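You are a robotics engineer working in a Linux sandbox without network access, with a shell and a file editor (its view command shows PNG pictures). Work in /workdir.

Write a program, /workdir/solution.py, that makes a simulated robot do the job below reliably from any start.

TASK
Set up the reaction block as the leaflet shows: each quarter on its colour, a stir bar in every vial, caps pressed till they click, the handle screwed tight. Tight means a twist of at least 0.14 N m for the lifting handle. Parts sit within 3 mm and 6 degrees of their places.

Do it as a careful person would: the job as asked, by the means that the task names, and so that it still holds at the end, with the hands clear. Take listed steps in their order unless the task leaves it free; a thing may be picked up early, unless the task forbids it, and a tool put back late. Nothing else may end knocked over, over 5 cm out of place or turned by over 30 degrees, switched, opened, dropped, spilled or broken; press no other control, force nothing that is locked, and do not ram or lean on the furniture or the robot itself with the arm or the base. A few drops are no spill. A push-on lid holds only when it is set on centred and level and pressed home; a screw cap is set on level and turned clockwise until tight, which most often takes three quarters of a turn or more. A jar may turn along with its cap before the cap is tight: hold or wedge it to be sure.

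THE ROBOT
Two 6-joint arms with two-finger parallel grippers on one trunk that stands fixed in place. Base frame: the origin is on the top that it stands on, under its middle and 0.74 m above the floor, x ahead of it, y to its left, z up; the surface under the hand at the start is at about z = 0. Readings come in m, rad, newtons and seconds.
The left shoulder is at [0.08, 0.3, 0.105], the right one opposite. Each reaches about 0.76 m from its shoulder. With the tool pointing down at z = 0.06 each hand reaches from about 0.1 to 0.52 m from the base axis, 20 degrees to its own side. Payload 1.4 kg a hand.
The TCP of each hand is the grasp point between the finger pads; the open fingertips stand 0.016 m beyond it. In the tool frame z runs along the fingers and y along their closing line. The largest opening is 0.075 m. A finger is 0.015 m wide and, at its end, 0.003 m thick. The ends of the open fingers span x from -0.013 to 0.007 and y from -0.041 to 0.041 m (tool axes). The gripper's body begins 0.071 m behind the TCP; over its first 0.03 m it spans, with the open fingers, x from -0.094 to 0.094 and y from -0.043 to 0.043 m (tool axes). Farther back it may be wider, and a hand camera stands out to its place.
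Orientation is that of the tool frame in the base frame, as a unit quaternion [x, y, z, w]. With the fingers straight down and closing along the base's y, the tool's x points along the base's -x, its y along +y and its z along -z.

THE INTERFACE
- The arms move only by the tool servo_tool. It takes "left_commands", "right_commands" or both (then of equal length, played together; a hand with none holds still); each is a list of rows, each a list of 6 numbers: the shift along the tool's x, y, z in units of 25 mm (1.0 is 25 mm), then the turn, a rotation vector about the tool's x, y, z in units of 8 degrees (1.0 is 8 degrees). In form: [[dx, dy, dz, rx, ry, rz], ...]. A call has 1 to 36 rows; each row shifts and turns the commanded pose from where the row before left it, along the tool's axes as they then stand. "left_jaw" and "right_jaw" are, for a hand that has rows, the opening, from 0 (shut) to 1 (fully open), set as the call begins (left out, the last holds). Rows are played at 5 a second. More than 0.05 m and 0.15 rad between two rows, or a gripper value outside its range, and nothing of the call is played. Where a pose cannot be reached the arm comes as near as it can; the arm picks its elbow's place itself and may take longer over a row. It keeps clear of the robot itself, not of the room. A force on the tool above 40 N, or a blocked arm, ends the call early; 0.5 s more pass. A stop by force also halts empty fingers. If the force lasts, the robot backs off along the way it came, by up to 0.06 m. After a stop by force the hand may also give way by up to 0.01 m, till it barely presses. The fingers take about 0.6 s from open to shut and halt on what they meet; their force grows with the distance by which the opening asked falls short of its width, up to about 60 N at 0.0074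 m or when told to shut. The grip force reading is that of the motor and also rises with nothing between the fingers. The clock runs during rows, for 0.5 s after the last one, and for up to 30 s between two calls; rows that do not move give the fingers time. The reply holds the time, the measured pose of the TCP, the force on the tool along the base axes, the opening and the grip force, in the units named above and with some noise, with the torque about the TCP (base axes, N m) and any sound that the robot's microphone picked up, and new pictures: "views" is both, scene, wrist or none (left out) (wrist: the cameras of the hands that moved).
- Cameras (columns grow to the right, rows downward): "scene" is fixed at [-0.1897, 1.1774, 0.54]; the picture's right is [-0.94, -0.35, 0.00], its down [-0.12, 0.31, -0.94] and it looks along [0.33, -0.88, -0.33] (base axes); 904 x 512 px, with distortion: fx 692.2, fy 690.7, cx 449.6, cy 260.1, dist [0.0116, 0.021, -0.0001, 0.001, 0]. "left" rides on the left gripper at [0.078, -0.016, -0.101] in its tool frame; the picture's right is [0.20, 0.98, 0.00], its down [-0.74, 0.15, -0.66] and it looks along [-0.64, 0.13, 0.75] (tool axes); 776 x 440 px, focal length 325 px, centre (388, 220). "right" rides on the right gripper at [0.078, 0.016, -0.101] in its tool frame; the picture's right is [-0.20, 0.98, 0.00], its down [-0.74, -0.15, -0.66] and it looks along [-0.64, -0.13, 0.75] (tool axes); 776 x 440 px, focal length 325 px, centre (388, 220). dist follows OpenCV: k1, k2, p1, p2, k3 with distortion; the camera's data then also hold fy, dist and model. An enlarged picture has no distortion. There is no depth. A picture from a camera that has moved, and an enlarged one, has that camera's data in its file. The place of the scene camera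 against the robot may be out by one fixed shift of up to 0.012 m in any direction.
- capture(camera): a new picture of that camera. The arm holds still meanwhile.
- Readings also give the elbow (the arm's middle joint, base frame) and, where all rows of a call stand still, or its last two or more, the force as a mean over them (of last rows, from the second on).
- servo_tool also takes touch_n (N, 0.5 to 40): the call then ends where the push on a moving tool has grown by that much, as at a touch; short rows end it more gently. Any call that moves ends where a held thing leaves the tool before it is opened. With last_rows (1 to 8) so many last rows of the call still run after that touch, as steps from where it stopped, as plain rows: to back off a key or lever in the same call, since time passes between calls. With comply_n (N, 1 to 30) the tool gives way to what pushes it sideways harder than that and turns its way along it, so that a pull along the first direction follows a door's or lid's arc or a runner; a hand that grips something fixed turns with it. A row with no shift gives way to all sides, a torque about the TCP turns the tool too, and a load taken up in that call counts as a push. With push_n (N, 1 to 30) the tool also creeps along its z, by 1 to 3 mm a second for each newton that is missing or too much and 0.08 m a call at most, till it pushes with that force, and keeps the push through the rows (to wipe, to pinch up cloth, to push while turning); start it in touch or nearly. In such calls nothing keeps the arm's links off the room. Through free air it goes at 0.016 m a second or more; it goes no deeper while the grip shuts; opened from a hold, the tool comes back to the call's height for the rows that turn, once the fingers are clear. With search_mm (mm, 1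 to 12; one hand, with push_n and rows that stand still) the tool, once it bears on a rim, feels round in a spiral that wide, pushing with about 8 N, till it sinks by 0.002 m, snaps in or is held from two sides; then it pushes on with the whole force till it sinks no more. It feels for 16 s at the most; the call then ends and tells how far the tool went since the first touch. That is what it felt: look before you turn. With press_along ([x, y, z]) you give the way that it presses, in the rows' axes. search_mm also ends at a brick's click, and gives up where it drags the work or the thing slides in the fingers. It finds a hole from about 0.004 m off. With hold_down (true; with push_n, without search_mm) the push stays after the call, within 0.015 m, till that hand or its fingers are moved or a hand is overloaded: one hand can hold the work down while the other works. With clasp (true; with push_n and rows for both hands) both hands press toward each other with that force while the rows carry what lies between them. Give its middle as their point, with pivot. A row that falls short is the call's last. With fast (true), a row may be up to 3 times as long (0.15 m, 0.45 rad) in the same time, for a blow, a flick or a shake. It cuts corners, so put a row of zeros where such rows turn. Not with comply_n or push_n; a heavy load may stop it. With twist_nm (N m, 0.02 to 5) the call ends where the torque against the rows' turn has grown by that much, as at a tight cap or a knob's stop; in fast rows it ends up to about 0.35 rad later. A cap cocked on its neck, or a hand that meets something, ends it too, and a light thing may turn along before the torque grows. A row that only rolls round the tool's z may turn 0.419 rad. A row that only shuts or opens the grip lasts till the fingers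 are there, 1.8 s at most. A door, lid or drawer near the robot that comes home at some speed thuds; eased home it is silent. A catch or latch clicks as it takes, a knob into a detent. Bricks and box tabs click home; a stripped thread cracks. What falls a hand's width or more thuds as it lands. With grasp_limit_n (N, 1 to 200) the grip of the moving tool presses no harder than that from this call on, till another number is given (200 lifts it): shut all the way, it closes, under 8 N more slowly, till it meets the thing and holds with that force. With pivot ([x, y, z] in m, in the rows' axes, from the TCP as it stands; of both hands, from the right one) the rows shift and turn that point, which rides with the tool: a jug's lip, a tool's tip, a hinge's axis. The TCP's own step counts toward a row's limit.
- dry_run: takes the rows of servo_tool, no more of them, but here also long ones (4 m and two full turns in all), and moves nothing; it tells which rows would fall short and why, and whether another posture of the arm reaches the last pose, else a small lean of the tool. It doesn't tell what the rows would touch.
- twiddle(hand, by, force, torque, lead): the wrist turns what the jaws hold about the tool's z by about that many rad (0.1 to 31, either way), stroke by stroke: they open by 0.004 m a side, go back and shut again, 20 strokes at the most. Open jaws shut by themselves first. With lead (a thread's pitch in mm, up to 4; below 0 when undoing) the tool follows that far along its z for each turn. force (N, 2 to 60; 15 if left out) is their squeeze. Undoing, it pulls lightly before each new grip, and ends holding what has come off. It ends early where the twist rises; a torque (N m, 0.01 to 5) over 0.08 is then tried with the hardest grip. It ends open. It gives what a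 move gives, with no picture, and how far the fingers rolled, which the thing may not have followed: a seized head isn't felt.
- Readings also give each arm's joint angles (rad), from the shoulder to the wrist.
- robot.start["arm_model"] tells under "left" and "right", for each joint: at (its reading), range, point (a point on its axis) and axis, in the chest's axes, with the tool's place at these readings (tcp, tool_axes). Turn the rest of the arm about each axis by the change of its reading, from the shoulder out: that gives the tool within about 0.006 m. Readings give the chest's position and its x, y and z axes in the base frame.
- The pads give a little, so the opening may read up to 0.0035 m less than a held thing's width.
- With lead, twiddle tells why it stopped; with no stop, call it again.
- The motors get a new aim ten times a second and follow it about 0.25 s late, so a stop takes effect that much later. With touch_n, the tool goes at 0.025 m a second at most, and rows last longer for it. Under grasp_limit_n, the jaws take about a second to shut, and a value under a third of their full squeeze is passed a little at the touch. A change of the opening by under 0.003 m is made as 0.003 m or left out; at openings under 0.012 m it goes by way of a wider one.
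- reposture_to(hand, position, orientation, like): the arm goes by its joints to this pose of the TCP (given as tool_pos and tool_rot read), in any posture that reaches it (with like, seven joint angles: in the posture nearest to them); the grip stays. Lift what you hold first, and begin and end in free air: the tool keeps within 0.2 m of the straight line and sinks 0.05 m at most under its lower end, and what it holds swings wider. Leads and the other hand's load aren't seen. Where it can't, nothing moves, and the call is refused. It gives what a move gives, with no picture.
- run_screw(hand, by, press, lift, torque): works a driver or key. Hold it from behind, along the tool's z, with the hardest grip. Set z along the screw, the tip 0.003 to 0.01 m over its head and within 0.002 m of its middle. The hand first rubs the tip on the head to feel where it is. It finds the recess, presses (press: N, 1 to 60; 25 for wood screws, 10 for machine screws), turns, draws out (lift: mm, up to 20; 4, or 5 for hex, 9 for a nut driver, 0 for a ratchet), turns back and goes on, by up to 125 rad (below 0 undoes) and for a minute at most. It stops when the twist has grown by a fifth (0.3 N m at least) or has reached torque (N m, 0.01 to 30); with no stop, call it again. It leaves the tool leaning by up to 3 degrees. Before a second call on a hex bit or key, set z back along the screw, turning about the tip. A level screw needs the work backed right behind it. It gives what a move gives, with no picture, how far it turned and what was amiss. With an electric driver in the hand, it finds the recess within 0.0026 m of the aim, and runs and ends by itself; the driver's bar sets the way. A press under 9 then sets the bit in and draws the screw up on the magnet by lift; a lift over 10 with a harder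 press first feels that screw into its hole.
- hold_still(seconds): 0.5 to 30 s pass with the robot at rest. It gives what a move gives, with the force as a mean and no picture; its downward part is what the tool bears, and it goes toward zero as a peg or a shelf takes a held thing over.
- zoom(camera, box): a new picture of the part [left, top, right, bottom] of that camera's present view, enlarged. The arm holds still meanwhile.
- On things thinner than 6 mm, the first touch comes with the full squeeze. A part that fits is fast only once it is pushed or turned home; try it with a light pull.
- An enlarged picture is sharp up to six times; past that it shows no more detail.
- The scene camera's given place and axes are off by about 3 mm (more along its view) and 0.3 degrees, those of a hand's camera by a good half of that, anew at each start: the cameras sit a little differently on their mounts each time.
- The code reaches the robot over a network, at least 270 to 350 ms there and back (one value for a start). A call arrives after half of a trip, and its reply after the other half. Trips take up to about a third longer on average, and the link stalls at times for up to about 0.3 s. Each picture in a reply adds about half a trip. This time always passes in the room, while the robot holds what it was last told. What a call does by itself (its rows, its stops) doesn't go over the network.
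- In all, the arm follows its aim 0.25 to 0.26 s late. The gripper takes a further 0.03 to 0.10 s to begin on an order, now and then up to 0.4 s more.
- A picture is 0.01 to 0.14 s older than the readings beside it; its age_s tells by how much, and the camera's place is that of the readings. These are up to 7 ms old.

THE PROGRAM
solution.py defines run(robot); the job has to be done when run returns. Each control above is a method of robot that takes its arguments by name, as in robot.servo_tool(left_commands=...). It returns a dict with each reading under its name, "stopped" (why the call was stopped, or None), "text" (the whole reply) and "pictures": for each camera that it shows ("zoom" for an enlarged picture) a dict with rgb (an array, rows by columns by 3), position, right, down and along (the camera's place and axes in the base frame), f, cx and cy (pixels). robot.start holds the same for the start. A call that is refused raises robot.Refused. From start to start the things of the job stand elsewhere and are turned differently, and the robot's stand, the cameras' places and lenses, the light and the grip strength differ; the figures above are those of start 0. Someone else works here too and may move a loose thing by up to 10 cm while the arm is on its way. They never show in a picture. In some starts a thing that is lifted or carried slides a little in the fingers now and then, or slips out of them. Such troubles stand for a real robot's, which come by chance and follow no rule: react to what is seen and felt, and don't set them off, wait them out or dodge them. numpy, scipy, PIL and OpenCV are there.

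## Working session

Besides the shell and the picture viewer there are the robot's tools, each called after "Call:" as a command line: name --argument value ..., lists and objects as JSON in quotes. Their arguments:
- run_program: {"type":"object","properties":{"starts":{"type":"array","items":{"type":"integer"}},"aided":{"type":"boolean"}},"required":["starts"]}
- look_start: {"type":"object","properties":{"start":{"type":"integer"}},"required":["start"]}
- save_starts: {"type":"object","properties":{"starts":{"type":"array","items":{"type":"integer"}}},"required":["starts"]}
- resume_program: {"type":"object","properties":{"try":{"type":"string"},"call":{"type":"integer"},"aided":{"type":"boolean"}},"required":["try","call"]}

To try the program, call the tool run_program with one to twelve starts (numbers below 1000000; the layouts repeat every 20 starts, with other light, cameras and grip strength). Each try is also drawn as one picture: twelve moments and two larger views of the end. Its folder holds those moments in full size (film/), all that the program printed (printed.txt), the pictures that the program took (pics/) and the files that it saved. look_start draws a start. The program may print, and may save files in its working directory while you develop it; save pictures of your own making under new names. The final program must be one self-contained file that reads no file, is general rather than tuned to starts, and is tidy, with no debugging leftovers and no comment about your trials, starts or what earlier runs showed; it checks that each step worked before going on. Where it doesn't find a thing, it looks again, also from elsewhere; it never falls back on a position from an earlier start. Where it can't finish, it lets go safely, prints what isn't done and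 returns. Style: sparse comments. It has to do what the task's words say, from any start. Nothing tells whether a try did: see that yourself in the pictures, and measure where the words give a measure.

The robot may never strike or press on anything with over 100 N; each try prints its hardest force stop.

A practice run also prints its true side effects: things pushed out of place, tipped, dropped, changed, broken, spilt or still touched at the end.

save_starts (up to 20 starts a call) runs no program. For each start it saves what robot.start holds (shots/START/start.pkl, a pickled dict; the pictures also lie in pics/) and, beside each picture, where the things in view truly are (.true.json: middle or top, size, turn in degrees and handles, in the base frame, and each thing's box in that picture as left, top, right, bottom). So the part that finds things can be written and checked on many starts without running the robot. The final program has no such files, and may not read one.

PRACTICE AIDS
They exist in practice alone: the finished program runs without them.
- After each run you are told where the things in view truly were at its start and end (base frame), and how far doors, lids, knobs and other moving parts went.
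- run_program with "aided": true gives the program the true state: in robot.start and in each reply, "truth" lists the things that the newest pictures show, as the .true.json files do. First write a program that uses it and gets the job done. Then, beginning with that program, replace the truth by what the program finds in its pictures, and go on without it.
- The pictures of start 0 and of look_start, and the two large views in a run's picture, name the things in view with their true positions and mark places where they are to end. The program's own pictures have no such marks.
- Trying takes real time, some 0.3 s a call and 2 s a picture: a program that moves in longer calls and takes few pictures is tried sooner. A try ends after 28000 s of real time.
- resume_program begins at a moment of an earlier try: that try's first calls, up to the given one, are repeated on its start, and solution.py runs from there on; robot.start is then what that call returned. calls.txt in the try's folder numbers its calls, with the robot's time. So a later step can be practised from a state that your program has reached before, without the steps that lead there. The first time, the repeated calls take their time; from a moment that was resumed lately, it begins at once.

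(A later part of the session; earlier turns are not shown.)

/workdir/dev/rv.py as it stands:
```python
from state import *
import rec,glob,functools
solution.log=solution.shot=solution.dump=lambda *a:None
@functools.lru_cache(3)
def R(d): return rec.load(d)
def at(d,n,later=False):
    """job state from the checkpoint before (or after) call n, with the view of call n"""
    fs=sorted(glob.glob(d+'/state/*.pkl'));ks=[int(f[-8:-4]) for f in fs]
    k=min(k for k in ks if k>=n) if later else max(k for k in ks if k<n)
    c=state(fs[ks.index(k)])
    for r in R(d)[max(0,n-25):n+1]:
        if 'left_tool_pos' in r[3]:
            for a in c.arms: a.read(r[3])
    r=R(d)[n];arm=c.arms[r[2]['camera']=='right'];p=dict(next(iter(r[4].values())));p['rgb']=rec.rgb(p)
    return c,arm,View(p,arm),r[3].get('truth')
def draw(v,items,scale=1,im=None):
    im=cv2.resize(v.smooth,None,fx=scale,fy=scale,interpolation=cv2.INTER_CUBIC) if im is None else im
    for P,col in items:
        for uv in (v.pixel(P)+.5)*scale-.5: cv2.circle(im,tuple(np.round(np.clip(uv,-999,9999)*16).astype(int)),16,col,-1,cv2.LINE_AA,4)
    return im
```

```bash
cd /workdir; cat src/h_cell.py src/i_plan.py
```

```text
# Places from which each hand looks over the table: radius, azimuth, height, tilt, roll.
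SURVEY = [(0.3, -3, 0.19, 12, 0), (0.3, -45, 0.2, 14, 0), (0.17, -42, 0.18, 7, 0), (0.2, 0, 0.175, 4, 90), (0.16, 0, 0.175, 5, 0),
          (0.2, 25, 0.175, 4, -90), (0.3, 35, 0.19, 12, 0), (0.17, 50, 0.18, 7, 0)]
PARK = (0.2, 40, 0.21, 18, 0)


def stance(arm, r, azimuth, z, tilt, roll):
    p = arm.base + r * heading(np.array(arm.side * azimuth * DEG)) + z * EZ
    return inverse(arm.base, aimed(arm.base, p, tilt * DEG, arm.side * roll * DEG))


class Cell(Room):
    """The robot in its room: moving, looking, and learning its own errors."""

    def __init__(self, robot):
        super().__init__()
        self.robot, self.stirrer, self.views, self.clicks = robot, None, [], 0
        self.arms = [Arm(self, "left"), Arm(self, "right")]

    def call(self, name, **arguments):
        try:
            reply = getattr(self.robot, name)(**arguments)
        except self.robot.Refused as refusal:
            raise Trouble(f"the robot refused: {refusal}")
        self.clicks += any(word in str(reply.get("heard")) for word in ("snap", "click"))
        if reply.get("heard"): log('HEARD', reply["heard"])
        if "left_tool_pos" in reply:
            for arm in self.arms:
                arm.read(reply)
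        return reply

    def way(self, arm, goal, jaw):
        gap = max(arm.gap, jaw or 0)
        if arm.leeway(goal) < -0.05 or self.clearance(arm, goal, gap, load_of(arm)) < -0.004:
            raise Trouble("a place is out of reach")
        for other in self.arms:
            if other is not arm and self.stirrer and abs(other.angles - stance(other, *PARK))[0] > 0.3:
                self.park(other)
        path = self.route(arm, goal, gap)
        if path is None:
            raise Trouble("no clear way")
        return path

    def move(self, arm, path, jaw=None):
        arm.follow(path, jaw=jaw)
        if norm(arm.tool[:3, 3] - forward(arm.base, path[-1])[:3, 3]) > 0.02:
            raise Trouble("the arm fell short")

    def withdraw(self, arm):
        """Takes the hand a little way into the open."""
        arm.follow(self.escape(arm, arm.angles, arm.gap, load_of(arm)), 0.015, free=False)

    def travel(self, arm, goal, jaw=None):
        self.move(arm, self.way(arm, goal, jaw), jaw)

    def park(self, arm):
        path = self.route(arm, stance(arm, *PARK), arm.gap)
        if path is None:
            raise Trouble("no clear way back")
        self.move(arm, path)

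    def approach(self, arm, T, target, jaw=None):
        """Goes toward T, up to the last place at a safe distance that has the target in sight. Tells if there is one."""
        path = self.way(arm, inverse(arm.base, T), jaw)
        tools = forward(arm.base, path)
        Q = put(inv(tools @ arm.lens), target[None])[:, 0]
        seen = (abs(Q[:, 0]) < 0.9 * Q[:, 2]) & (Q[:, 1] > -0.55 * Q[:, 2]) & (Q[:, 1] < 0.15 * Q[:, 2])
        stops = np.flatnonzero(seen & (norm(tools[:, :3, 3] - T[:3, 3]) > 0.05) & (Q[:, 2] < 0.36))
        if len(stops):
            self.move(arm, path[:stops[-1] + 1], jaw)
        return len(stops) > 0

    def look(self, arm, points=None):
        """A picture from the hand, enlarged round the points if they are given."""
        if points is not None:
            f, cx, cy = arm.optics
            Q = put(inv(arm.tool @ arm.lens), points)
            uv, size = Q[:, :2] / np.maximum(Q[:, 2:], 0.01) * f + [cx, cy], 2 * np.array([cx, cy])
            low, high = np.clip(uv.min(0), 0, size), np.clip(uv.max(0), 0, size)
            span = size * max(((high - low) / size).max(), 0.2)
            if span[0] < 0.9 * size[0]:
                corner = np.clip((low + high - span) / 2, 0, size - span)
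                box = [int(x) for x in np.r_[corner, corner + span]]
                return View(self.call("zoom", camera=arm.name, box=box)["pictures"]["zoom"], arm)
        return View(self.call("capture", camera=arm.name)["pictures"][arm.name], arm)

    def viewpoints(self, arm, target, distances, margin, floor=None, ahead=25 * DEG):
        """Joint angles at which the hand's camera has the target well in sight, and the camera's places."""
        ways = grid(np.arange(0, 56, 5) * DEG, np.array([-105, -80, -40, 0, 40, 80, 105]) * DEG, np.array([-18, 0, 18]) * DEG, distances)
        tools = aimed(arm.base, target, *ways.T[:3])
        sight = arm.mount[:3, 3] + ways[:, 3:] * [-np.sin(ahead), 0.1 * arm.side, np.cos(ahead)]
        tools = shifted(tools, -np.einsum("nij,nj->ni", tools[:, :3, :3], sight))
        q, eyes = inverse(arm.base, tools), (tools @ arm.mount)[:, :3, 3]
        keep = (arm.leeway(q) > 0.02) & (unit(eyes - target)[:, 2] > 0.42)
        keep[keep] = self.clearance(arm, q[keep], OPEN, load_of(arm), floor=floor) >= margin
        return q[keep], eyes[keep]

    def look_down(self, arm, target, size, skip=()):
        """A picture of the target from as nearly straight above as the hand gets."""
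        q, eyes = map(np.vstack, zip(*(self.viewpoints(arm, target, (0.19, 0.22, 0.26), 0.015, ahead=a * DEG) for a in (14, 21))))
        if not len(q):
            raise Trouble("no place to look from")
        self.travel(arm, q[(3 * radius(unit(eyes - target)) + self.dimness(eyes, target + 0.04 * EZ, skip) + 0.08 * norm(q - arm.angles)).argmin()])
        return self.look(arm, target + barrel(size, [0 * EZ, 0.06 * EZ]))

    def survey(self):
        self.views = []
        for arm in self.arms:
            for place in SURVEY:
                with contextlib.suppress(Trouble):
                    self.travel(arm, stance(arm, *place), OPEN)
                    self.views.append(self.look(arm))

    def find_stirrer(self):
        found = [(view.arm, dots[0]) for view in self.views for dots in [find_dots(view)] if dots]
        if not found:
            raise Trouble("the stirrer was not found")
        spots = np.array([T[:3, 3] for _, T in found])
        T = found[norm(spots[:, None] - spots).sum(1).argmin()][1]
        self.stirrer = Part(Stirrer(), T, doubts(1e-7, 1e-7))
        self.parts.append(self.stirrer)

    def sight_holder(self, arm, sightings):
        """Measures the hand's camera against the holder from several postures. Tells whether these agree."""
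        stirrer, tried, count = self.stirrer, [], 0
        while count < 5 and len(tried) < 10:
            middle = put(stirrer.T, EZ * FLOOR)
            q, eyes = self.viewpoints(arm, middle, (0.22, 0.26, 0.3), 0.025, 0.1 if count else 0.135)
            if not len(q):
                break
            novelty = norm((q[:, None] - np.reshape(tried, (-1, 6))) * [1, 2, 2, 1, 1, 0.5]).min(1, initial=9)
            steep = unit(eyes - middle)[:, 2]
            tried.append(q[(novelty + steep if count else np.minimum(novelty, 0.5) + steep - abs(q[:, 4:]).sum(1)).argmax()])
            if self.route(arm, tried[-1], OPEN) is None:
                continue
            self.travel(arm, tried[-1])
            for points in [middle + barrel(0.075, [0 * EZ])][:count] + [None]:
                view = self.look(arm, points)
                if measure_camera(view, stirrer):
                    sightings.append(sighting(view, stirrer))
                    count += 1
                    misfit = calibrate(self.arms, stirrer, sightings)
                    log('cal', arm.name, stirrer.match, stirrer.points, misfit.max())
                    if misfit.max() > 9 and count > 1:
                        return False
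                    break
        return count >= 3

    def learn_arms(self):
        for _ in range(4):
            sightings = []
            if all(self.sight_holder(arm, sightings) for arm in self.arms):
                break
            for arm in self.arms:
                arm.params = MODEL_USUAL.copy()
            if sightings:
                arm, joints, seen, _ = sightings[-1]
                T = arm.true_pose(joints) @ arm.lens @ inv(seen)
                self.stirrer.T = pose(put(T, FLOOR * EZ) * [1, 1, 0], about(2, yaw_of(T)))
        else:
            raise Trouble("the holder could not be measured")
        for view in self.views:
            view.update()


HOVER, RELAY = 0.04, 2.0
PAD = np.array([[FINGER_EDGE, -0.01], [FINGER_EDGE, 0.016], [-0.005, 0.016], [-0.027, -0.01]])
PAD = np.vstack([np.linspace(a, b, 40) for a, b in zip(PAD, PAD[1:])])


class Grip:
    """The tool's pose in a part's frame. Early is how far above its seat the part has to be let go."""

    def __init__(self, point, closing, tilt, pad, width, slack, cost, early=0.0, straight_up=False):
        R = about(2, closing - np.pi / 2) @ about(1, -tilt) @ np.diag([-1.0, 1, -1])
        self.T = pose(point - R @ [pad[0], 0, pad[1]], R)
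        self.width, self.opening, self.early = width, width + 2 * slack, early
        self.cost = cost + 0.3 * min(abs(tilt / (30 * DEG)), 2.3) ** 2
        self.back = EZ if straight_up else -R[:, 2]

    def moved_to(self, T):
        grip = copy.copy(self)
        grip.T = T
        return grip


def round_grip(low, tilt, width, slack, cost=0.0, early=0.0):
    """Across the part's axis, with the pads reaching down to the height low."""
    pad = 0.001 + 0.005 * np.clip(tilt / (25 * DEG), -1, 1), 0.016 - 0.01 * ramp(abs(tilt), 30 * DEG, 70 * DEG)
    return Grip(EZ * low, np.pi / 2, tilt, pad, width, slack, cost, early)


def wall_grip(way, flip, tilt, inner, outer, top, depth, slack, cost=0.0, early=0.0):
    """From above, with one finger in a round hole and the other outside its wall."""
    R = about(2, tilt)[:2, :2]
    across, down = (PAD @ R.T).T
    across = across[down > down.max() - depth]
    inner = np.sqrt(inner ** 2 - np.ptp(across) ** 2 / 4)
    pad = np.array([(across.min() + across.max()) / 2, down.max() - depth]) @ R
    return Grip(heading(np.array(way)) * (inner + outer) / 2 + EZ * top, way + flip * np.pi, tilt, pad, outer - inner, slack, cost, early, True)


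@functools.lru_cache(None)
def grips(shape, tumbled=False):
    tilts = lambda low, high: np.arange(low, high + 1, 7.5) * DEG
    across = lambda z, width, reach=0.008: [Grip(z * EZ, np.pi / 2, t, (0.001, reach), width, 0.007, 0.5) for t in tilts(-180, 170)[::2] if tumbled]
    if isinstance(shape, Ring):
        return [wall_grip(0.0, flip, t, shape.inner, shape.outer, shape.height, 0.015, 0.008, early=0.007) for flip in (0, 1) for t in tilts(0, 45)]
    if isinstance(shape, Quarter):
        walls = [wall_grip(way * DEG, flip, t, shape.bore, 0.024, shape.height, depth, 0.005, ramp(t, 15 * DEG, 0), early)
                 for way, depth, early in ((0, 0.0115, 0.002), (135, 0.015, 0), (-135, 0.015, 0)) for flip in (0, 1) for t in tilts(0, 45)]
        return walls + [Grip(about(2, side * np.pi / 4) @ [0.0305, -side * 0.022, 0.017] - PITCH_CIRCLE * EX, side * np.pi / 4 + flip * np.pi,
                             t, (0.001, 0.007), 0.057, 0.008, 0.5) for side in (-1, 1) for flip in (0, 1) for t in tilts(-180, 170)[::2] if tumbled]
    if isinstance(shape, Handle):
        return [round_grip(0.055, t, 0.028, 0.0075) for t in tilts(-30, 90)] + across(0.065, 0.028)
    if isinstance(shape, Probe):
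        return [round_grip(0.077, t, 0.013, 0.008) for t in tilts(-30, 90)] + across(0.087, 0.013, 0.012)
    if isinstance(shape, Vial):
        standing = [round_grip(low, t, 0.0272, 0.007, cost, max(0.0, 0.035 - low))
                    for low, cost in ((0.044, 0.15), (0.035, 0), (0.024, 0.8)) for t in tilts(-45, 60)]
        return standing + [Grip(EZ * 0.038, np.pi / 2, t, (0.001, reach), 0.0272, 0.007, cost)
                           for reach, cost in ((0.006, -0.5), (0.012, 0)) for t in np.r_[tilts(52.5, 135), -tilts(45, 135)]]
    if isinstance(shape, Cap):
        return [round_grip(0.0025, t, 0.0338, 0.006, 0.4 * (t / (20 * DEG) - 0.5) ** 2) for t in tilts(-37.5, 60)] + across(0.006, 0.0338, 0.012)
    return [Grip(-EZ * depth, np.pi / 2, t, (0.001 + 0.004 * np.clip(t / (25 * DEG), -1, 1), 0.016), 0.018, 0.005, cost)
            for depth, cost in ((0.0045, 0), (0.0022, 0.4)) for t in tilts(-37.5, 45)]


def alike(shape, T):
    """All poses in which the part looks the same as at T."""
    if not shape.symmetric:
        return T @ spins(180 if isinstance(shape, Bar) else 360)
    if abs(T[2, 2]) > 0.5:
        return T @ spins(10)
    side = unit(np.cross(T[:3, 2], EZ))
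    rolls = np.array([-30, -20, -10, 0, 10, 20, 30]) * DEG
    return pose(T[:3, 3], np.c_[np.cross(side, T[:3, 2]), side, T[:3, 2]]) @ pose(R=about(2, np.r_[rolls, rolls + np.pi]))


def underside(shape, T):
    low = put(T, skin(shape))[:, 2].min()
    return low - 0.008 if isinstance(shape, Bar) and low > 0.008 else low


class Station:
    """Where a part is taken or left: poses that are all as good, and how far it must rise to be free of the place."""

    def __init__(self, shape, poses, rise=0.03, final=False, skip=()):
        self.poses, self.rise, self.final, self.skip = poses, rise, final, skip
        self.floor = 0.0 if final or underside(shape, poses[0]) > 0.03 else underside(shape, poses[0])


def source(part):
    if part.astray():
        station = part.tried.station()
        return Station(part.shape, alike(part.shape, part.T), station.rise - (part.T - part.tried.T)[2, 3].clip(0, 0.008), False, station.skip)
    return Station(part.shape, alike(part.shape, part.T), 0.036)


def rate(room, arm, part, station, options):
    """For each grip, the cost of its best use at the station, and the part's pose for that."""
    G, back = np.array([g.T for g in options]), np.array([g.back for g in options])
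    opening, width, early = np.array([(g.opening, g.width, g.early * station.final) for g in options]).T
    tools = shifted(station.poses[:, None] @ G, early[:, None] * EZ)
    back = back @ np.swapaxes(station.poses[:, :3, :3], 1, 2)
    up = np.broadcast_to((station.rise - early)[:, None] * EZ, back.shape)
    q = np.array([inverse(arm.base, shifted(tools, d)) for d in (0, back * HOVER / 2, back * HOVER, up / 2, up)])
    free = arm.leeway(q).min(0)
    tips = tools[..., 2, 3] - abs(tools[..., 2, 1]) * (opening / 2 + 0.003) + (tools[..., 2, [0, 2]] @ PAD[::13].T).min(-1)
    cost = ramp(free, 0.25, 0) ** 2 + 0.25 * abs(q[0, ..., 4]) + 0.1 * abs(q[0, ..., 5]) + 0.3 * ramp(q[2, ..., 2], 1.2, 0.75)
    cost += arm.wariness(tools)
    cost[(free < 0) | (tips < station.floor + 0.0003) | (tools[..., 2, 2] > -0.25)] = np.inf
    cost[cost > np.sort(cost, 0)[min(13, len(cost) - 1)]] = np.inf
    clear = np.where(np.isfinite(cost), FAR, 0)
    for rows, gaps in (([0], opening), ([1, 2], opening), ([3, 4], width)):
        i, k = np.nonzero(clear > 0.001)
        if len(i):
            here = room.clearance(arm, q[rows][:, i, k], gaps[k], skip=(part, *station.skip), floor=station.floor - 0.012)
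            low = room.lowest(arm, q[0, i, k], gaps[k]) - station.floor if rows == [0] else 1
            clear[i, k] = np.minimum(clear[i, k], here.min(0)) * (low > 0)
    cost += np.where(clear > 0.001, 2 * ramp(clear, 0.012, 0) ** 2, np.inf)
    i, k = np.nonzero(np.isfinite(cost) & station.final)
    if len(i):
        eyes = (forward(arm.base, q[4, i, k]) @ arm.mount)[:, :3, 3]
        cost[i, k] += room.dimness(eyes, station.poses[i, :3, 3] + station.rise * EZ, (part, *station.skip))
    return cost.min(0), station.poses[cost.argmin(0)]


class Move:
    """One arm takes the part with one grip, at the pose seen as source, and leaves it at the station."""

    def __init__(self, cost, arm, grip, source, station):
        self.cost, self.arm, self.grip, self.source, self.station = cost, arm, grip, source, station


def laid(shape, tilt, spin):
    """The part lying on the ground with its middle over the origin."""
    R = about(1, tilt * DEG) @ about(2, spin * DEG)
    return pose(-(R @ shape.middle) * [1, 1, 0] - (skin(shape) @ R[2]).min() * EZ, R)


def rests(shape, spots, lying):
    """Stations at which a part can be left on the way."""
    if lying:
        poses = [pose(p) @ S @ laid(shape, *lie) for p in spots[:2] for S in spins(45) for lie in shape.lies[:3] if lie[0] > 45]
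    elif shape.symmetric:
        poses = [] if isinstance(shape, Probe) else pose(spots)
    else:
        turns = spins(30, 180) @ pose(EZ * Bar.thick) if isinstance(shape, Bar) else spins(20)
        poses = [pose(p) @ S for p in spots[:3] for S in turns]
    return [Station(shape, alike(shape, T)) for T in poses]


def plan(room, parts, goal):
    """The first move of the cheapest way to bring one of the parts to the goal, if need be by putting it down between."""
    shape, tumbled = parts[0].shape, any(p.T[2, 2] < 0.5 for p in parts)
    options = grips(shape, tumbled)
    own = np.tile([g.cost for g in options], 2)

    def costs(part, station):
        cost, poses = zip(*(rate(room, arm, part, station, options) for arm in room.arms))
        return np.concatenate(cost), np.concatenate(poses)

    takes = []
    for part in parts:
        cost, poses = costs(part, source(part))
        takes.append((part, cost + own, poses))
    onward = [(costs(None, goal)[0], goal)]

    def best():
        total, part, k, poses, station = min((((cost + rest).min(), part, (cost + rest).argmin(), poses, station)
                                              for part, cost, poses in takes for rest, station in onward), key=lambda c: c[0])
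        return part, Move(total, room.arms[k // len(options)], options[k % len(options)], poses[k], station)

    for lying in (False, True)[:1 + tumbled]:
        if best()[1].cost < RELAY + 1 + 2 * lying * RELAY:
            break
        stops = [(costs(parts[0] if len(parts) == 1 else None, s)[0], s) for s in rests(shape, room.free_spots(parts), lying)]
        for _ in range(2):
            onward += [(cost + RELAY + min((cost + own + rest).min() for rest, _ in onward), s) for cost, s in stops]
    return best()


def quadrant(colour):
    return pose(R=about(2, QUADRANT[colour] + np.pi / 4)) @ pose([PITCH_CIRCLE, 0, FLOOR])


class Seat:
    """Where a part belongs on the one below it, and how far above that the two first meet."""

    def __init__(self, shape, below, T, entry):
        self.shape, self.below, self.local, self.entry, self.part = shape, below, T, entry, None

    @property
    def T(self):
        return self.below.part.T @ self.local

    def confine(self):
        """Keeps its part upright and within the play that it has there."""
        off = inv(self.T) @ self.part.T
        shift = off[:3, 3] * [1, 1, 0]
        spin = 0 if self.shape.symmetric else np.clip(yaw_of(off), -1.5 * DEG, 1.5 * DEG)
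        self.part.T = self.T @ pose(shift * self.shape.play / max(norm(shift), self.shape.play), about(2, spin))
        self.part.doubt = doubts(0.6 * self.shape.play, 0.3 * DEG, 0.7 * DEG, 0.0003)

    def station(self):
        poses = self.T @ spins(10) if isinstance(self.shape, Bar) else alike(self.shape, self.T)
        return Station(self.shape, poses, max(self.entry, 0.034 * isinstance(self.shape, Quarter)) + 0.006, True,
                       [self.below.part] * isinstance(self.below.shape, Vial))


def leaflet_steps(stirrer):
    holder = Seat(stirrer.shape, None, None, 0)
    holder.part, vial, bar, cap, foot = stirrer, Vial(), Bar(), Cap(), Quarter.height - Quarter.depth
    quarters = [Seat(Quarter(colour), holder, quadrant(colour), RIM - FLOOR) for colour in QUADRANT]
    vials = [Seat(vial, below, pose(foot * EZ), Quarter.depth) for below in quarters]
    return {"insulating ring": [Seat(Ring(), holder, pose(PLATE * EZ), RIM - PLATE)],
            "quarters": quarters,
            "lifting handle": [Seat(Handle(), holder, pose(POST * EZ), STUD - POST)],
            "vials": vials,
            "stir bars": [Seat(bar, below, pose((Vial.height + 0.0085) * EZ), 0.0) for below in vials],
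            "caps": [Seat(cap, below, pose((Vial.height - 0.0078) * EZ), 0.0078) for below in vials],
            "temperature probe": [Seat(Probe(), quarters[3], pose([*Quarter.socket, foot]), Quarter.depth)]}


def hardest(room, seats):
    """The seat that would be hardest to get at once the others are taken."""
    def cost(seat):
        room.fixtures, fixtures = room.fixtures + [Part(s.shape, s.T) for s in seats if s is not seat], room.fixtures
        options, station = grips(seat.shape), seat.station()
        costs = [(rate(room, arm, None, station, options)[0] + [g.cost for g in options]).min() for arm in room.arms]
        room.fixtures = fixtures
        return min(costs[0] + RELAY * (side < 0), costs[1] + RELAY * (side > 0))

    side = sum(p.T[1, 3] for p in room.parts if type(p.shape) is type(seats[0].shape) and not p.seat)
    return seats[0] if len(seats) == 1 else max(seats, key=cost)
```

```bash
cd /workdir; sed -n 1,270p src/j_job.py
```

```text
class Moved(Trouble):
    pass


class Hopeless(Exception):
    pass


class Watch(Cell):
    """Keeps track of the parts: on the table, in the hand and on the holder."""

    def near(self, point, reach):
        return [p for p in self.parts if not isinstance(p.shape, Leaflet) and norm(p.middle - point) < reach + p.shape.bound]

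    def stack(self):
        return [self.stirrer] + [seat.part for seats in self.steps.values() for seat in seats if seat.part]

    def marks(self):
        return [p for p in self.stack() if not isinstance(p.shape, Bar)]

    def places(self, centre=None, reach=9):
        P = FLOOR_GRID + 0.003 * EZ
        P = P[(P[:, 0] > 0.09) & (radius(P - (0 if centre is None else centre)) < reach)]
        return P[self.distance(P[:, None] + 0.01 * EZ, [p for p in self.parts[2:] if not p.seat], -1) > 0.004]

    def take_stock(self, views):
        places = self.places()
        for shape in self.shapes:
            missing = shape.count - sum(p.shape is shape for p in self.parts)
            if missing:
                self.parts += detect(shape, views, [p for p in self.parts if not isinstance(p.shape, Leaflet)], places)[:missing]

    def inspect(self, arm, part, earlier=()):
        """Measures a part that is at rest, and the hand against it."""
        view, before = self.look(arm, part.middle + barrel(part.shape.bound + 0.015, [-0.01 * EZ, 0.01 * EZ])), part.T
        others = [p for p in self.near(part.middle, 0.12) if p is not part]
        part.T = shifted(before, best_shift([*earlier, view], [part], others, 0.014)[0])
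        part.doubt = part.resting_doubt()
        adjust([*earlier, view], [part], others, 0.003, (0.0006, 0.12 * DEG))
        log('inspect', type(part.shape).__name__, *agreement(view.traces), change(before, part.T) * 1e3, tr(part))
        shot(view, 'inspect')
        if agreement(view.traces)[0] < 0.42:
            part.T = before
            self.seek(arm, part)
            raise Moved("a part was not where it had been")
        arm.align(view)
        return view

    def seek(self, arm, part, fell=False):
        """Looks for a part round where it was last seen. One that is not found is struck off the list."""
        views, centre, found = [self.look(arm)], part.middle * [1, 1, 0], None
        others = [p for p in self.near(centre, 0.3) if p is not part]
        for k in range(3):
            q, eyes = self.viewpoints(arm, centre, (0.26, 0.3, 0.34), 0.025, 0.11)
            if not len(q):
                break
            novelty = norm(eyes[:, None] - [v.eye for v in views]).min(1).clip(0, 0.1) - 0.03 * self.dimness(eyes, centre + 0.03 * EZ, [part])
            for goal in q[np.argsort(0.02 * norm(q - arm.angles) - novelty)[:3]]:
                with contextlib.suppress(Trouble):
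                    self.travel(arm, goal)
                    views.append(self.look(arm))
                    break
            if not fell or part.shape.paint == "label":
                found = next(iter(detect(part.shape, views, others, self.places(centre, 0.14))), None)
            if k and not found and part.shape.paint != "label":
                found = fallen(part.shape, views, others, centre)
            log('seek', k, found and (found.middle, np.degrees(tilt_of(found.T)), round(found.match, 2)), REC.truth(found or part))
            shot(views[-1], 'seek')
            if found:
                part.T = found.T
                return True
        self.parts.remove(part)
        return False

    def doubt_grip(self, part, loose=1):
        tool, sway = part.holder.tool, min(part.shape.sway * loose, 6 * DEG)
        doubt = np.diag(np.array([0.002 * loose, 0.001, 0.003 * loose, sway / 2, sway, sway / 2]) ** 2)
        part.doubt = moved_doubt(doubt, tool[:3, :3], part.T[:3, 3] - put(tool, 0.008 * EZ))

    def check_grip(self, view, part, others=()):
        """Measures the part in the hand. If it fits badly, tries whether it has slid and turned between the pads."""
        if isinstance(part.shape, Bar):
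            part.match = part.points = 0
            return
        start, arm = part.local, part.holder
        self.doubt_grip(part)
        adjust([view], [part], others, 0.003)
        best = part.match * part.points * 1.15 + 2, part.match, part.local if part.match > 0.4 else start, part.gripped
        if part.match < 0.66 and part.points > 15:
            tries = []
            for angle in np.array([0, -5, 5, -10, 10, -16, 16, -23, 23, -30, 30]) * DEG:
                part.local = pose(0.008 * EZ, about(1, angle)) @ pose(-0.008 * EZ) @ start
                part.T = shifted(part.T, best_shift([view], [part], others, 0.009, arm.tool[:3, [0, 2]].T)[0])
                part.gripped = part.local
                self.doubt_grip(part, 2)
                adjust([view], [part], others, 0.002)
                tries.append(round(part.match, 2))
                if part.match > max(0.6, best[1] + 0.03 + 0.1 * abs(angle)) and part.match * part.points > best[0]:
                    best = part.match * part.points * 0.9, part.match, part.local, part.local
            log('SLID?', tries, best[1], change(start, best[2]) * 1e3)
        _, part.match, part.local, part.gripped = best
        arm.used = arm.used.moved_to(inv(part.local))

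    def align(self, view, reach, loose=()):
        """Measures the hand's camera against what is on the holder, and with that some loose parts."""
        marks, arm = self.marks(), view.arm
        before, load = {p: p.local for p in [*marks, *loose]}, [arm.held] if arm.held else []
        if reach > 0.004:
            view.nudge(np.r_[-best_shift([view], marks, load, 2 * reach)[0], 0, 0, 0])
        adjust([view], [*marks, *loose], load, min(reach, 0.004), (reach * 0.7, 0.4 * DEG))
        match, count = agreement(t for t in view.traces if t.part in marks)
        log('align', match, count, 'cam', change(arm.tool, view.tool) * 1e3)
        if match < 0.4:
            shot(view, 'lost')
            for p, local in before.items():
                p.local = local
            self.follow_holder(arm)
            raise Moved("the holder was not where it had been")
        for p in marks[1:]:
            p.seat.confine()
        arm.align(view)

    def look_at_seat(self, arm, seat, part, wide=False):
        if wide or seat.below.part is self.stirrer:
            around = put(self.stirrer.T, RIM * EZ) + barrel(0.08, [0 * EZ])
        else:
            around = put(seat.T, seat.entry * EZ) + barrel(0.045, [0 * EZ])
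        return self.look(arm, np.vstack([around, put(part.T, skin(part.shape))]))

    def register(self, arm, seat, reach, wide=False):
        """Measures the seat and the part in the hand in one picture."""
        view, before = self.look_at_seat(arm, seat, arm.held, wide), arm.held.local
        self.align(view, reach)
        traces = view.traces
        self.check_grip(view, arm.held, self.marks())
        view.traces = view.traces + traces
        log('held', arm.held.match, arm.held.points, change(before, arm.held.local) * 1e3, tr(arm.held, seat.below.part))
        shot(view, 'register')

    def follow_holder(self, arm):
        """Looks whether the stirrer has been pushed, and if so where to."""
        centre, stack, marks, load = self.stirrer.T, self.stack(), self.marks(), [arm.held] if arm.held else []
        arm.drift, before, fits = np.zeros(6), {p: p.T for p in stack}, []
        self.withdraw(arm)
        view = self.look_down(arm, put(centre, RIM * EZ), 0.2, stack)
        for T in (centre, holder_guess(view, centre, [p.shape.paint for p in stack])):
            view.update()
            cam = view.cam
            for p in stack:
                p.T = T @ inv(centre) @ before[p]
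            view.nudge(np.r_[-best_shift([view], marks, load, 0.012)[0], 0, 0, 0])
            adjust([view], marks, load, 0.004, (0.005, 1.5 * DEG))
            fits.append((agreement(view.traces)[0] + 0.08 * (T is centre), cam @ inv(view.cam) @ self.stirrer.T))
        match, T = max(fits, key=lambda fit: fit[0])
        T = pose(put(T, RIM * EZ) * [1, 1, 0] + centre[2, 3] * EZ, about(2, yaw_of(T)))
        log('follow holder', [round(f[0], 2) for f in fits], change(centre, T) * 1e3)
        shot(view, 'follow')
        for p in stack:
            p.T = (T @ inv(centre) if match > 0.58 else np.eye(4)) @ before[p]

    def sits(self, view, seat, part):
        """Measures a part that has been let go. Tells whether it rests in its seat."""
        start, fits = shifted(part.T, (seat.T - part.T)[2, 3] * EZ), []
        part.T, part.doubt = start, doubts(0.0015, 2.5 * DEG, part.shape.spin, 0.003)
        self.align(view, 0.004, [part])
        fits.append((part.match + 0.08, part.points, part.T))
        for lean in [0 * EZ, *heading(np.arange(4) * np.pi / 2) * 5 * DEG] if part.match < 0.8 else []:
            part.T, part.doubt = nudged(start, np.r_[0.004 * EZ, lean]), doubts(0.003, 5 * DEG, part.shape.spin, 0.003)
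            adjust([view], [part], self.marks(), 0.003, (0.0002, 0.05 * DEG))
            fits.append((part.match, part.points, part.T))
        part.match, part.points, part.T = max(fits, key=lambda fit: fit[0])
        off = inv(seat.T) @ part.T
        log('verify', off[:3, 3] * 1e3, np.degrees([tilt_of(off), yaw_of(off)]), [round(f[0], 2) for f in fits], part.points, REC.truth(part))
        shot(view, 'verify')
        low, level = (0.002, 3 * DEG) if isinstance(part.shape, (Ring, Quarter)) else (0.003, 5.5 * DEG)
        return part.match > 0.5 and part.points > 20 and off[2, 3] < low and tilt_of(off) < level and radius(off[:3, 3]) < 0.003

    def verify(self, arm, seat, part):
        if self.sits(self.look_at_seat(arm, seat, part), seat, part):
            return
        if self.sits(self.look_down(arm, put(seat.T, seat.entry * EZ), part.shape.bound + 0.03, [part]), seat, part):
            return
        if part.match < 0.5:
            self.seek(arm, part, True)
        raise Trouble("a part did not come to rest in its seat")

    def floor_contrast(self, view, vial):
        """How uneven the vial's floor looks through its mouth."""
        P = grid(np.arange(-10, 11) * 1e-3, np.arange(-10, 11) * 1e-3, [0.004])
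        eye = put(inv(vial.T), view.eye)
        P = put(vial.T, P[(radius(P) < 0.0095) & (radius(P + (eye - P) * (Vial.height - 0.004) / eye[2]) < 0.0115)])
        P = P[view.open_at(view.pixel(P)) & ~hidden(P, view.eye, [(p.shape, p.T) for p in self.marks() if isinstance(p.shape, Handle)])]
        light = tones(view.sample(view.pixel(P), cv2.GaussianBlur(view.smooth, (0, 0), view.f / 800)))[:, 0]
        log('floor points', len(P), np.degrees(np.arccos(unit(eye)[2])))
        return np.ptp(np.percentile(light, [4, 96])) if len(P) > 60 else 0.0

    def verify_bar(self, arm, seat, part):
        """Looks into the vial, and round about if it seems empty."""
        vial = seat.below.part
        part.T = vial.T @ pose(0.005 * EZ)
        view = self.look_down(arm, part.middle, 0.04, [vial, part])
        self.align(view, 0.005)
        contrast = self.floor_contrast(view, vial)
        log('bar', contrast, REC.truth(part))
        shot(view, 'bar')
        if contrast < 0.2:
            if self.seek(arm, part, True):
                raise Trouble("a stir bar missed its vial")
            self.parts.append(part)


class Job(Watch):
    def prepare(self):
        self.survey()
        self.find_stirrer()
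        self.learn_arms()
        self.parts.append(find_leaflet(self.views, self.stirrer) or Part(Leaflet(), pose(self.stirrer.T[:3, 3] + 0.14 * EX)))
        self.steps = leaflet_steps(self.stirrer)
        shapes = dict.fromkeys(seat.shape for seats in self.steps.values() for seat in seats)
        self.shapes = sorted(shapes, key=lambda shape: (shape.paint == "label", isinstance(shape, (Probe, Bar))))
        self.take_stock(self.views)
        self.level = level_map(self.views, [p for p in self.parts if p.shape.paint != "label" and p is not self.parts[1]])
        for part in self.parts:
            if isinstance(part.shape, (Probe, Handle)):
                self.fixtures.append(Part(Post(0.006, 0.03 if isinstance(part.shape, Probe) else 0.014), pose(part.T[:3, 3])))
            log('found', type(part.shape).__name__, part.middle * 1e3, np.degrees(tilt_of(part.T)))
        self.ground = 0.012

    def take(self, part, move):
        arm, grip, shape, tcp = move.arm, move.grip, part.shape, np.zeros(3)
        arm.drift, start, twist, rise = np.zeros(6), part.middle, inv(part.T) @ move.source, source(part).rise
        grasp = lambda back: shifted(part.T @ twist @ grip.T, (part.T @ twist)[:3, :3] @ grip.back * back)
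        arm.aim = grasp(0)
        views = [self.inspect(arm, part)] if self.approach(arm, grasp(HOVER), part.middle, grip.opening) else []
        self.travel(arm, inverse(arm.base, grasp(HOVER)), grip.opening)
        self.inspect(arm, part, views)
        if norm(start - part.middle) > 0.015:
            raise Moved("a part had shifted")
        arm.glide(grasp(0.022))
        arm.settle(grasp(0.022), within=0.0015)
        arm.glide(grasp(0), 0.008, free=False)
        miss = arm.miss(grasp(0), tcp)
        if norm(miss) < 0.006:
            arm.settle(grasp(0), within=0.0016, tries=2)
        off = put(inv(arm.tool), grasp(0)[:3, 3])
        log('at grasp', miss * 1e3, arm.miss(grasp(0), tcp) * 1e3, arm.wrench)
        if norm(off) < 0.004:
            arm.grip(0, grasp_limit_n=shape.squeeze)
            log('gap', arm.gap, grip.width)
        if not -0.0045 < arm.gap - grip.width < 0.003:
            arm.grip(grip.opening)
            arm.glide(grasp(HOVER))
            raise Trouble("the grip failed")
        part.T = arm.tool @ pose(off * [1, 0, 1]) @ inv(grip.T)
        part.hand_to(arm)
        arm.held, arm.held_gap, arm.used, part.tried = part, arm.gap, grip, None
        arm.glide(shifted(arm.tool, rise * (part.T[:3, 2] if isinstance(shape, Probe) and part.T[2, 2] > 0.9 else EZ)))

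    def release(self, arm):
        part, grip = arm.held, arm.used
        back = part.T[:3, :3] @ grip.back
        part.hand_to(None)
        arm.held = None
        arm.grip(grip.opening)
        arm.glide(shifted(arm.tool, back * HOVER))

    def holding(self, arm, station):
        """The best pose for the part in the hand at that station."""
        cost, poses = rate(self, arm, arm.held, station, [arm.used])
        if not np.isfinite(cost[0]):
```

```bash
cd /workdir; sed -n 271,530p src/j_job.py
```

```text
            raise Trouble("the place is out of reach with this grip")
        arm.aim = poses[0] @ arm.used.T
        return poses[0]

    def weigh_up(self, arm):
        view = self.look(arm, arm.held.middle + barrel(arm.held.shape.bound + 0.015, [-0.01 * EZ, 0.01 * EZ]))
        self.check_grip(view, arm.held, [p for p in self.near(arm.held.middle, 0.1) if p is not arm.held])
        log('in hand', arm.held.match, arm.held.points, tr(arm.held))
        shot(view, 'in hand')

    def put_down(self, arm, station):
        part, T = arm.held, self.holding(arm, station)
        self.travel(arm, inverse(arm.base, shifted(T, station.rise * EZ) @ inv(part.local)))
        self.weigh_up(arm)
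        T = self.holding(arm, station)
        self.travel(arm, inverse(arm.base, shifted(T, station.rise * EZ) @ inv(part.local)))
        arm.glide(shifted(T, 0.008 * EZ) @ inv(part.local))
        for depth in (0.003, 0.006, 0.009):
            goal = shifted(T, -depth * EZ) @ inv(part.local)
            arm.glide(goal, 0.004, free=False)
            log('put down', depth, arm.miss(goal, np.zeros(3)) * 1e3, arm.wrench)
            if arm.miss(goal, np.zeros(3))[2] > 0.003:
                break
        arm.relax()
        self.release(arm)

    def empty(self, arm):
        """Puts down what the hand holds."""
        part = arm.held
        spots = self.free_spots([part])
        stations = rests(part.shape, spots, False) + rests(part.shape, spots, True) * (not isinstance(part.shape, Bar))
        costs = [rate(self, arm, part, s, [arm.used])[0][0] + 9 * (s.poses[0, 2, 2] < 0.5) for s in stations]
        if not np.isfinite(min(costs, default=np.inf)):
            raise Trouble("there is no place to put a part down")
        self.put_down(arm, stations[np.argmin(costs)])

    def recover(self, arm):
        """Looks for the part that the hand has lost."""
        part = arm.held
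        part.hand_to(None)
        arm.held = None
        log('LOST', type(part.shape).__name__, part.middle * 1e3)
        part.T = shifted(part.T, min(0, 0.003 - underside(part.shape, part.T)) * EZ)
        arm.grip(arm.used.opening)
        self.withdraw(arm)
        self.seek(arm, part, True)

    def line_up(self, arm, seat):
        """Brings the part in the hand over its seat. Returns the tool's pose for each height of the part above that."""
        part, station = arm.held, seat.station()
        spin = pose(part.shape.bias * EX) @ inv(seat.T) @ (self.first_stroke if isinstance(seat.shape, Handle) else self.holding)(arm, station)
        over = lambda height: shifted(seat.T @ spin, height * EZ) @ inv(part.local)
        planned = over(station.rise)
        if self.approach(arm, planned, put(self.stirrer.T, RIM * EZ)):
            self.register(arm, seat, 0.006, True)
        for k, height in enumerate([station.rise] + [seat.entry + 0.004] * 3):
            if norm(change(planned, over(station.rise)) / np.repeat([0.012, 7 * DEG], 3)) > 1:
                raise Moved("the part slid in the fingers")
            if not k:
                self.travel(arm, inverse(arm.base, over(height)))
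            arm.settle(over(height), part.local[:3, 3], 0.0015, 2)
            before = arm.miss(over(height), part.local[:3, 3])
            self.register(arm, seat, 0.002 if k else 0.005)
            miss = arm.miss(over(height), part.local[:3, 3])
            log('line up', k, miss * 1e3, np.degrees(change(arm.tool, over(height))[3:]))
            if k and norm(miss - before) < 0.001:
                break
        arm.settle(over(height), part.local[:3, 3], 0.0007, 5)
        return over

    def sink(self, arm, over, height, push=0):
        """Lowers the part to that height, and stirs it about if it catches. Returns the height that it has got to."""
        reached = lambda: arm.miss(over(0), arm.held.local[:3, 3])[2]
        arm.glide(over(height), 0.005, free=False, push=push)
        for size in (0.0015, 0.003):
            log('sink', height, arm.miss(over(0), arm.held.local[:3, 3]) * 1e3, arm.wrench)
            if reached() > height + 0.003:
                ring = heading(np.arange(13) * np.pi / 4) * size * ramp(np.arange(13), 12, 9)[:, None]
                path = inverse(arm.base, np.array([shifted(over(reached()), d) for d in ring]))
                arm.follow(path, 0.004, free=False, push=min((reached() - height) / 0.003, 2.5))
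                arm.glide(over(height), 0.005, free=False, push=push)
            else:
                break
        return reached()

    def lower(self, arm, seat, over):
        """Brings the part into the mouth of its seat, and on as far as the fingers can follow. Tells whether it is in."""
        shape, early, inside = seat.shape, arm.used.early, seat.entry - 0.003
        if isinstance(shape, Bar):
            arm.settle(over(0), arm.held.local[:3, 3])
            log('bar over', arm.miss(over(0), arm.held.local[:3, 3]) * 1e3)
            return norm(arm.miss(over(0), arm.held.local[:3, 3])) < 0.003
        height = self.sink(arm, over, max(seat.entry - shape.lead, early))
        if early + 0.002 < height < inside and shape.fall:
            height = self.sink(arm, over, early, 0.7)
        log('lowered', height)
        return height < min(inside, shape.fall or 1)

    def enter(self, arm, seat):
        for attempt in range(9 if isinstance(seat.shape, (Handle, Probe)) else 4):
            try:
                over = self.line_up(arm, seat)
                if self.lower(arm, seat, over):
                    return over
                arm.glide(over(seat.station().rise), free=False)
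                if attempt:
                    raise Trouble("a part caught on its seat")
            except Moved as moved:
                log('TROUBLE', moved)
            except Trouble as trouble:
                log('TROUBLE', trouble)
                arm.failed.append(arm.aim)
                self.withdraw(arm)
                self.weigh_up(arm)
        raise Trouble("a part did not go in")

    def insert(self, arm, seat):
        part, clicks = arm.held, self.clicks
        over = self.enter(arm, seat)
        axes, part.tried = over(0)[:3, :3], seat
        if isinstance(part.shape, Cap):
            self.press(arm, over, part.local[:3, 3], HELD_PRESS, clicks)
        elif isinstance(part.shape, Handle):
            self.screw(arm, over)
        elif not isinstance(part.shape, Bar):
            arm.relax()
        self.release(arm)
        if isinstance(part.shape, Cap):
            self.thumb(arm, seat, part, axes, clicks)
        elif isinstance(part.shape, Bar):
            self.verify_bar(arm, seat, part)
        elif not isinstance(part.shape, Handle):
            self.verify(arm, seat, part)
        part.seat, seat.part = seat, part
        if not isinstance(part.shape, Bar):
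            seat.confine()

    def press(self, arm, over, point, most, clicks):
        """Bears straight down, harder and harder till it clicks, and steers against the hand's sliding aside."""
        height = lambda: arm.miss(over(0), point)[2]
        steer = np.zeros(6)
        for force in (f for f in (4, 7, 10, 13, 16, 20, 24, 28) if f <= most):
            if self.clicks > clicks or height() < -0.009:
                break
            q = inverse(arm.base, over(height()))
            arm.bear(arm.motor_angles(q), arm.give(q, force * DOWN, point) + force * steer)
            steer += 0.6 * (inverse(arm.base, over(height())) - arm.angles) / max(force, 6)
            log('press', force, arm.miss(over(0), point) * 1e3, np.degrees(change(over(0), arm.tool)[3:]), arm.wrench, arm.gap)
        arm.relax()

    def thumb(self, arm, seat, cap, axes, clicks):
        """Presses a cap that has not clicked yet with the tips of the shut fingers."""
        tip = np.array([0.001 - 0.006 * np.clip(axes[2, 0] / 0.1, -1, 1), 0, 0.016])
        over = lambda height: pose(put(cap.T, Cap.height * EZ) + height * EZ - axes @ tip, axes)
        for _ in range(3):
            if self.clicks > clicks:
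                return
            self.verify(arm, seat, cap)
            self.travel(arm, inverse(arm.base, over(0.012)))
            arm.grip(0, grasp_limit_n=10)
            arm.settle(over(0.004), tip)
            arm.glide(over(0), 0.004, free=False)
            self.press(arm, over, tip, 28, clicks)
            arm.glide(shifted(over(0), -0.03 * axes[:, 2]), free=False)
            arm.grip(0.045)
        if self.clicks == clicks:
            raise Trouble("a cap did not click")

    def strokes(self, arm, T, local):
        """Turns of the handle, running clockwise, over the widest range that is free."""
        angles = np.arange(180, -181, -5) * DEG
        tools = T @ pose(R=about(2, angles)) @ inv(local)
        q = inverse(arm.base, tools)
        good = (arm.leeway(q) > 0.04) & (abs(q[:, 4]) < 0.7)
        good[good] = self.clearance(arm, q[good], arm.used.opening, skip=[arm.held]) > 0.004
        runs = [list(run) for ok, run in itertools.groupby(range(len(q)), good.__getitem__) if ok]
        return angles[min(runs, key=lambda run: abs(np.array(run) - 36).min())] if runs else angles[36:37]

    def first_stroke(self, arm, station):
        T = self.holding(arm, station)
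        angles = self.strokes(arm, T, arm.held.local)
        station.poses = T @ pose(R=about(2, angles[angles < max(61 * DEG, angles[-1] + DEG)][:6]))
        return self.holding(arm, station)

    def screw(self, arm, over):
        """Turns the handle, stroke by stroke, till the twist stops it twice running, the second time with a fresh grip."""
        local, T = arm.held.local, over(0) @ arm.held.local
        angles = self.strokes(arm, T, local)
        turned = lambda: yaw_of(inv(T) @ arm.held.T)
        path = lambda angles: inverse(arm.base, shifted(T, 0.002 * EZ) @ pose(R=about(2, angles)) @ inv(local))
        stroke, total, stalls = angles[angles < max(1e-3, angles[-1] + DEG)][:28], 0, 0
        log('strokes', np.degrees(angles[[0, -1]]), arm.held.T[:3, 3] * 1e3)
        while total < 50 and stalls < 5:
            arm.follow(path(stroke), 0.012 if stalls else 0.025, free=False, push=1, twist_nm=0.2)
            gain = stroke[0] - turned()
            stalls = ((stalls if gain < 20 * DEG else 0) + 1) * ("torque" in (arm.stopped or ""))
            total += max(gain, 0.3)
            log('stroke', total / 2 / np.pi, np.degrees(gain), (arm.held.T - T)[:3, 3] * 1e3, arm.wrench, arm.gap)
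            if stalls > 1 and total > 5 * np.pi:
                return arm.relax()
            stroke = angles[max(0, abs(angles).argmin() - 8):][:28]
            arm.grip(arm.used.opening)
            arm.follow(path(np.linspace(turned(), stroke[0], 20)))
            arm.grip(0, grasp_limit_n=Handle.squeeze)
        self.release(arm)
        raise Hopeless("the handle jammed on its thread") if stalls else Trouble("the handle did not get tight")

    def fetch(self, seat):
        """Takes a part for the seat, and brings it there or to a place on the way."""
        loose = lambda: [p for p in self.parts if p.shape is seat.shape and not p.seat]
        if not loose():
            self.survey()
            self.take_stock(self.views)
        if not loose():
            raise Hopeless("a part was not found")
        part, move = plan(self, [p for p in loose() if p.astray()] or loose(), seat.station())
        log('PLAN', type(seat.shape).__name__, seat.shape.paint, move.cost, move.arm.name, part.middle * 1e3, 'tilt', np.degrees(np.arccos(-move.grip.T[2, 2])),
            '' if move.station.final else 'relay', move.station.poses[0][:3, 3] * 1e3)
        if not np.isfinite(move.cost):
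            raise Hopeless("a part is out of reach")
        self.take(part, move)
        if move.station.final:
            self.insert(move.arm, seat)
        else:
            self.put_down(move.arm, move.station)

    def fill(self, seat):
        failure = "a part could not be seated"
        for _ in range(12):
            holding = [arm for arm in self.arms if arm.held]
            try:
                try:
                    self.empty(*holding) if holding else self.fetch(seat)
                except Slipped:
                    self.recover(*[arm for arm in self.arms if arm.held])
            except Trouble as trouble:
                failure = trouble
                log('TROUBLE', trouble)
                for arm in self.arms:
                    if arm.aim is not None and not isinstance(trouble, Moved):
                        arm.failed.append(arm.aim)
            for arm in self.arms:
                arm.aim = None
            if seat.part:
                return
        raise Hopeless(failure)

    def work(self):
        self.prepare()
        for name, seats in self.steps.items():
            while any(s.part is None for s in seats):
                checkpoint(self)
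                self.fill(hardest(self, [s for s in seats if s.part is None]))
        for arm in self.arms:
            self.park(arm)


HELD_PRESS = 20
```

```bash
cd /workdir; tail -n 3 /tmp/p0.txt | cut -c1-300; tail -n 3 /tmp/p1.txt | cut -c1-300; cat dev/cap0.py; cat dev/plan1.py; cat dev/fn.sh
```

```text
 7 |ri l1.8 |qu l1.5 l1.9 l2.0 l1.8 |ha l0.6 |vi l1.8 l1.2 r1.5 r0.9 |ba l1.6 l1.2 r1.7 r1.2 |ca l3.3 r3.0l r2.5 r1.4 |pr l0.8 t61
 8 |ri l1.8 |qu l1.3 l1.7 l1.9 l1.7 |ha l0.5 |vi l2.4 l1.2 r1.7 r0.9 |ba l1.3 l1.2 r2.0 r1.1 |ca l2.4 r3.0 l2.2 r1.3 |pr l0.8 t48
 9 |ri l1.8 |qu l0.9 l1.8 l1.9 l3.5 |ha l0.5 |vi l2.7 l1.6 r1.7 r5.4l |ba l1.5 l1.2 r2.0 r1.1 |ca l2.7 r3.5 r3.0l r1.4 |pr l0.8 t76
17 |ri l1.8 |qu l3.5l l2.8 l1.8 l1.8 |ha l0.5 |vi l2.0 r1.4 r0.9 r2.6 |ba l1.3 r0.9 r0.9 r0.8 |ca r2.2 l0.9 r1.5 r1.0 |pr r0.6 t60
18 |ri l1.9 |qu l1.1 l1.3 l1.9 l1.7 |ha l0.5 |vi l1.8 l1.2 r2.2 r1.1 |ba l1.5 l1.2 l2.1 r1.3 |ca l2.7 r3.6l r3.0l r1.9 |pr l0.6 t50
19 |ri l1.8 |qu l1.2 r1.0 l1.9 l4.0l |ha l0.7 |vi r1.7 l1.4 r0.9 r6.7r |ba r1.9 r1.3 r1.0 r1.0 |ca r1.6 r1.7 r1.4 r1.1 |pr r0.6 t85
from rv import *
np.set_printoptions(precision=2,suppress=True,linewidth=200)
import glob
c=state(sorted(glob.glob('/workdir/runs/013_start0/state/*.pkl'))[-2])
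for p in c.parts: p.tried=None
for a in c.arms: a.failed=[]
cap=[p for p in c.parts if isinstance(p.shape,Cap) and not p.seat][0];print(cap.T)
G=grips(cap.shape)
for a in c.arms:
    cost,poses=rate(c,a,cap,source(cap),G);print(a.name,cost)
a=c.arms[0]
st=source(cap)
for g in G[5:11]:
    T=st.poses@g.T;q=inverse(a.base,T);ok=a.leeway(q)>0
    print(np.degrees(np.arccos(-g.T[2,2])).round(),ok.sum(),(c.lowest(a,q[ok],g.opening)-st.floor)*1e3,c.clearance(a,q[ok],g.opening,skip=[cap],floor=-.012)*1e3)
print(st.floor)
g=G[9];T=st.poses@g.T;q=inverse(a.base,T);ok=a.leeway(q)>0
print(q[ok])
allp=c.parts+c.fixtures
for p in allp:
    if p is cap: continue
    d=c.clearance(a,q[ok],g.opening,skip=[x for x in allp if x is not p],floor=-.5)*1e3
    if d.min()<10: print(type(p.shape).__name__,p.middle,d)
from data import *
import time
def world(s):
    c,truth,G=data(s);lf,keep=pickle.load(open(rundir(s)+'/found.pkl','rb'));c.parts.append(Part(Leaflet(),lf));c.ground=.012;c.steps=S=leaflet_steps(c.stirrer);L=list(S.values())
    KINDS=dict([('ring',L[0][0].shape),*[(x.shape.paint+' q',x.shape) for x in L[1]],('handle',L[2][0].shape),('cap',L[5][0].shape),('probe',L[6][0].shape),('glass',L[3][0].shape),('bar',L[4][0].shape)])
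    P=[Part(KINDS[n],T) for n,T in keep];c.parts+=P;c.level=level_map(c.views,[c.stirrer]+[p for p in P if p.shape.paint!="label"]);return c,P
if __name__=='__main__':
  for s in map(int,sys.argv[1:]):
    c,P=world(s);out='%2d'%s;t0=time.time()
    for nm,seats in list(c.steps.items())[:int(os.environ.get("N",9))]:
        seats=list(seats);out+=' |'+nm.split()[-1][:2]
        while seats:
            seat=hardest(c,seats);seats.remove(seat);goal=seat.station();cand=[p for p in P if p.shape is seat.shape and not p.seat];out+=' '
            for k in range(4):
                p,m=plan(c,cand,goal);cand=[p]
                if not np.isfinite(m.cost): out+='INF';break
                arm=m.arm;out+=arm.name[0]+('%.1f'%m.cost if k==0 else '')
                park=stance(arm,*PARK);g=m.grip;T=m.source@g.T
                if c.route(arm,inverse(arm.base,shifted(T,m.source[:3,:3]@g.back*HOVER)),g.opening,park) is None: out+='!a'
                D=rate(c,arm,p,m.station,[g])[1][0];c.parts.remove(p);arm.held=p;p.local=inv(g.T)
                if c.route(arm,inverse(arm.base,shifted(D@g.T,m.station.rise*EZ)),g.width,inverse(arm.base,shifted(T,.036*EZ))) is None: out+='!b'
                arm.held=None;c.parts.append(p);p.T=D
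                if m.station is goal: break
            p.T=goal.poses[0] if nm!='stir bars' else shifted(goal.poses[0],-.063*EZ);p.seat=seat;seat.part=p
    print(out,'t%.0f'%(time.time()-t0),flush=True)
show () 
{ 
    awk -v a=$2 -v b=$3 '{n=substr($1,2)+0; if(n>=a && n<=b) print}' runs/013_start$1/log.txt | cut -c1-${4:-190}
}
```

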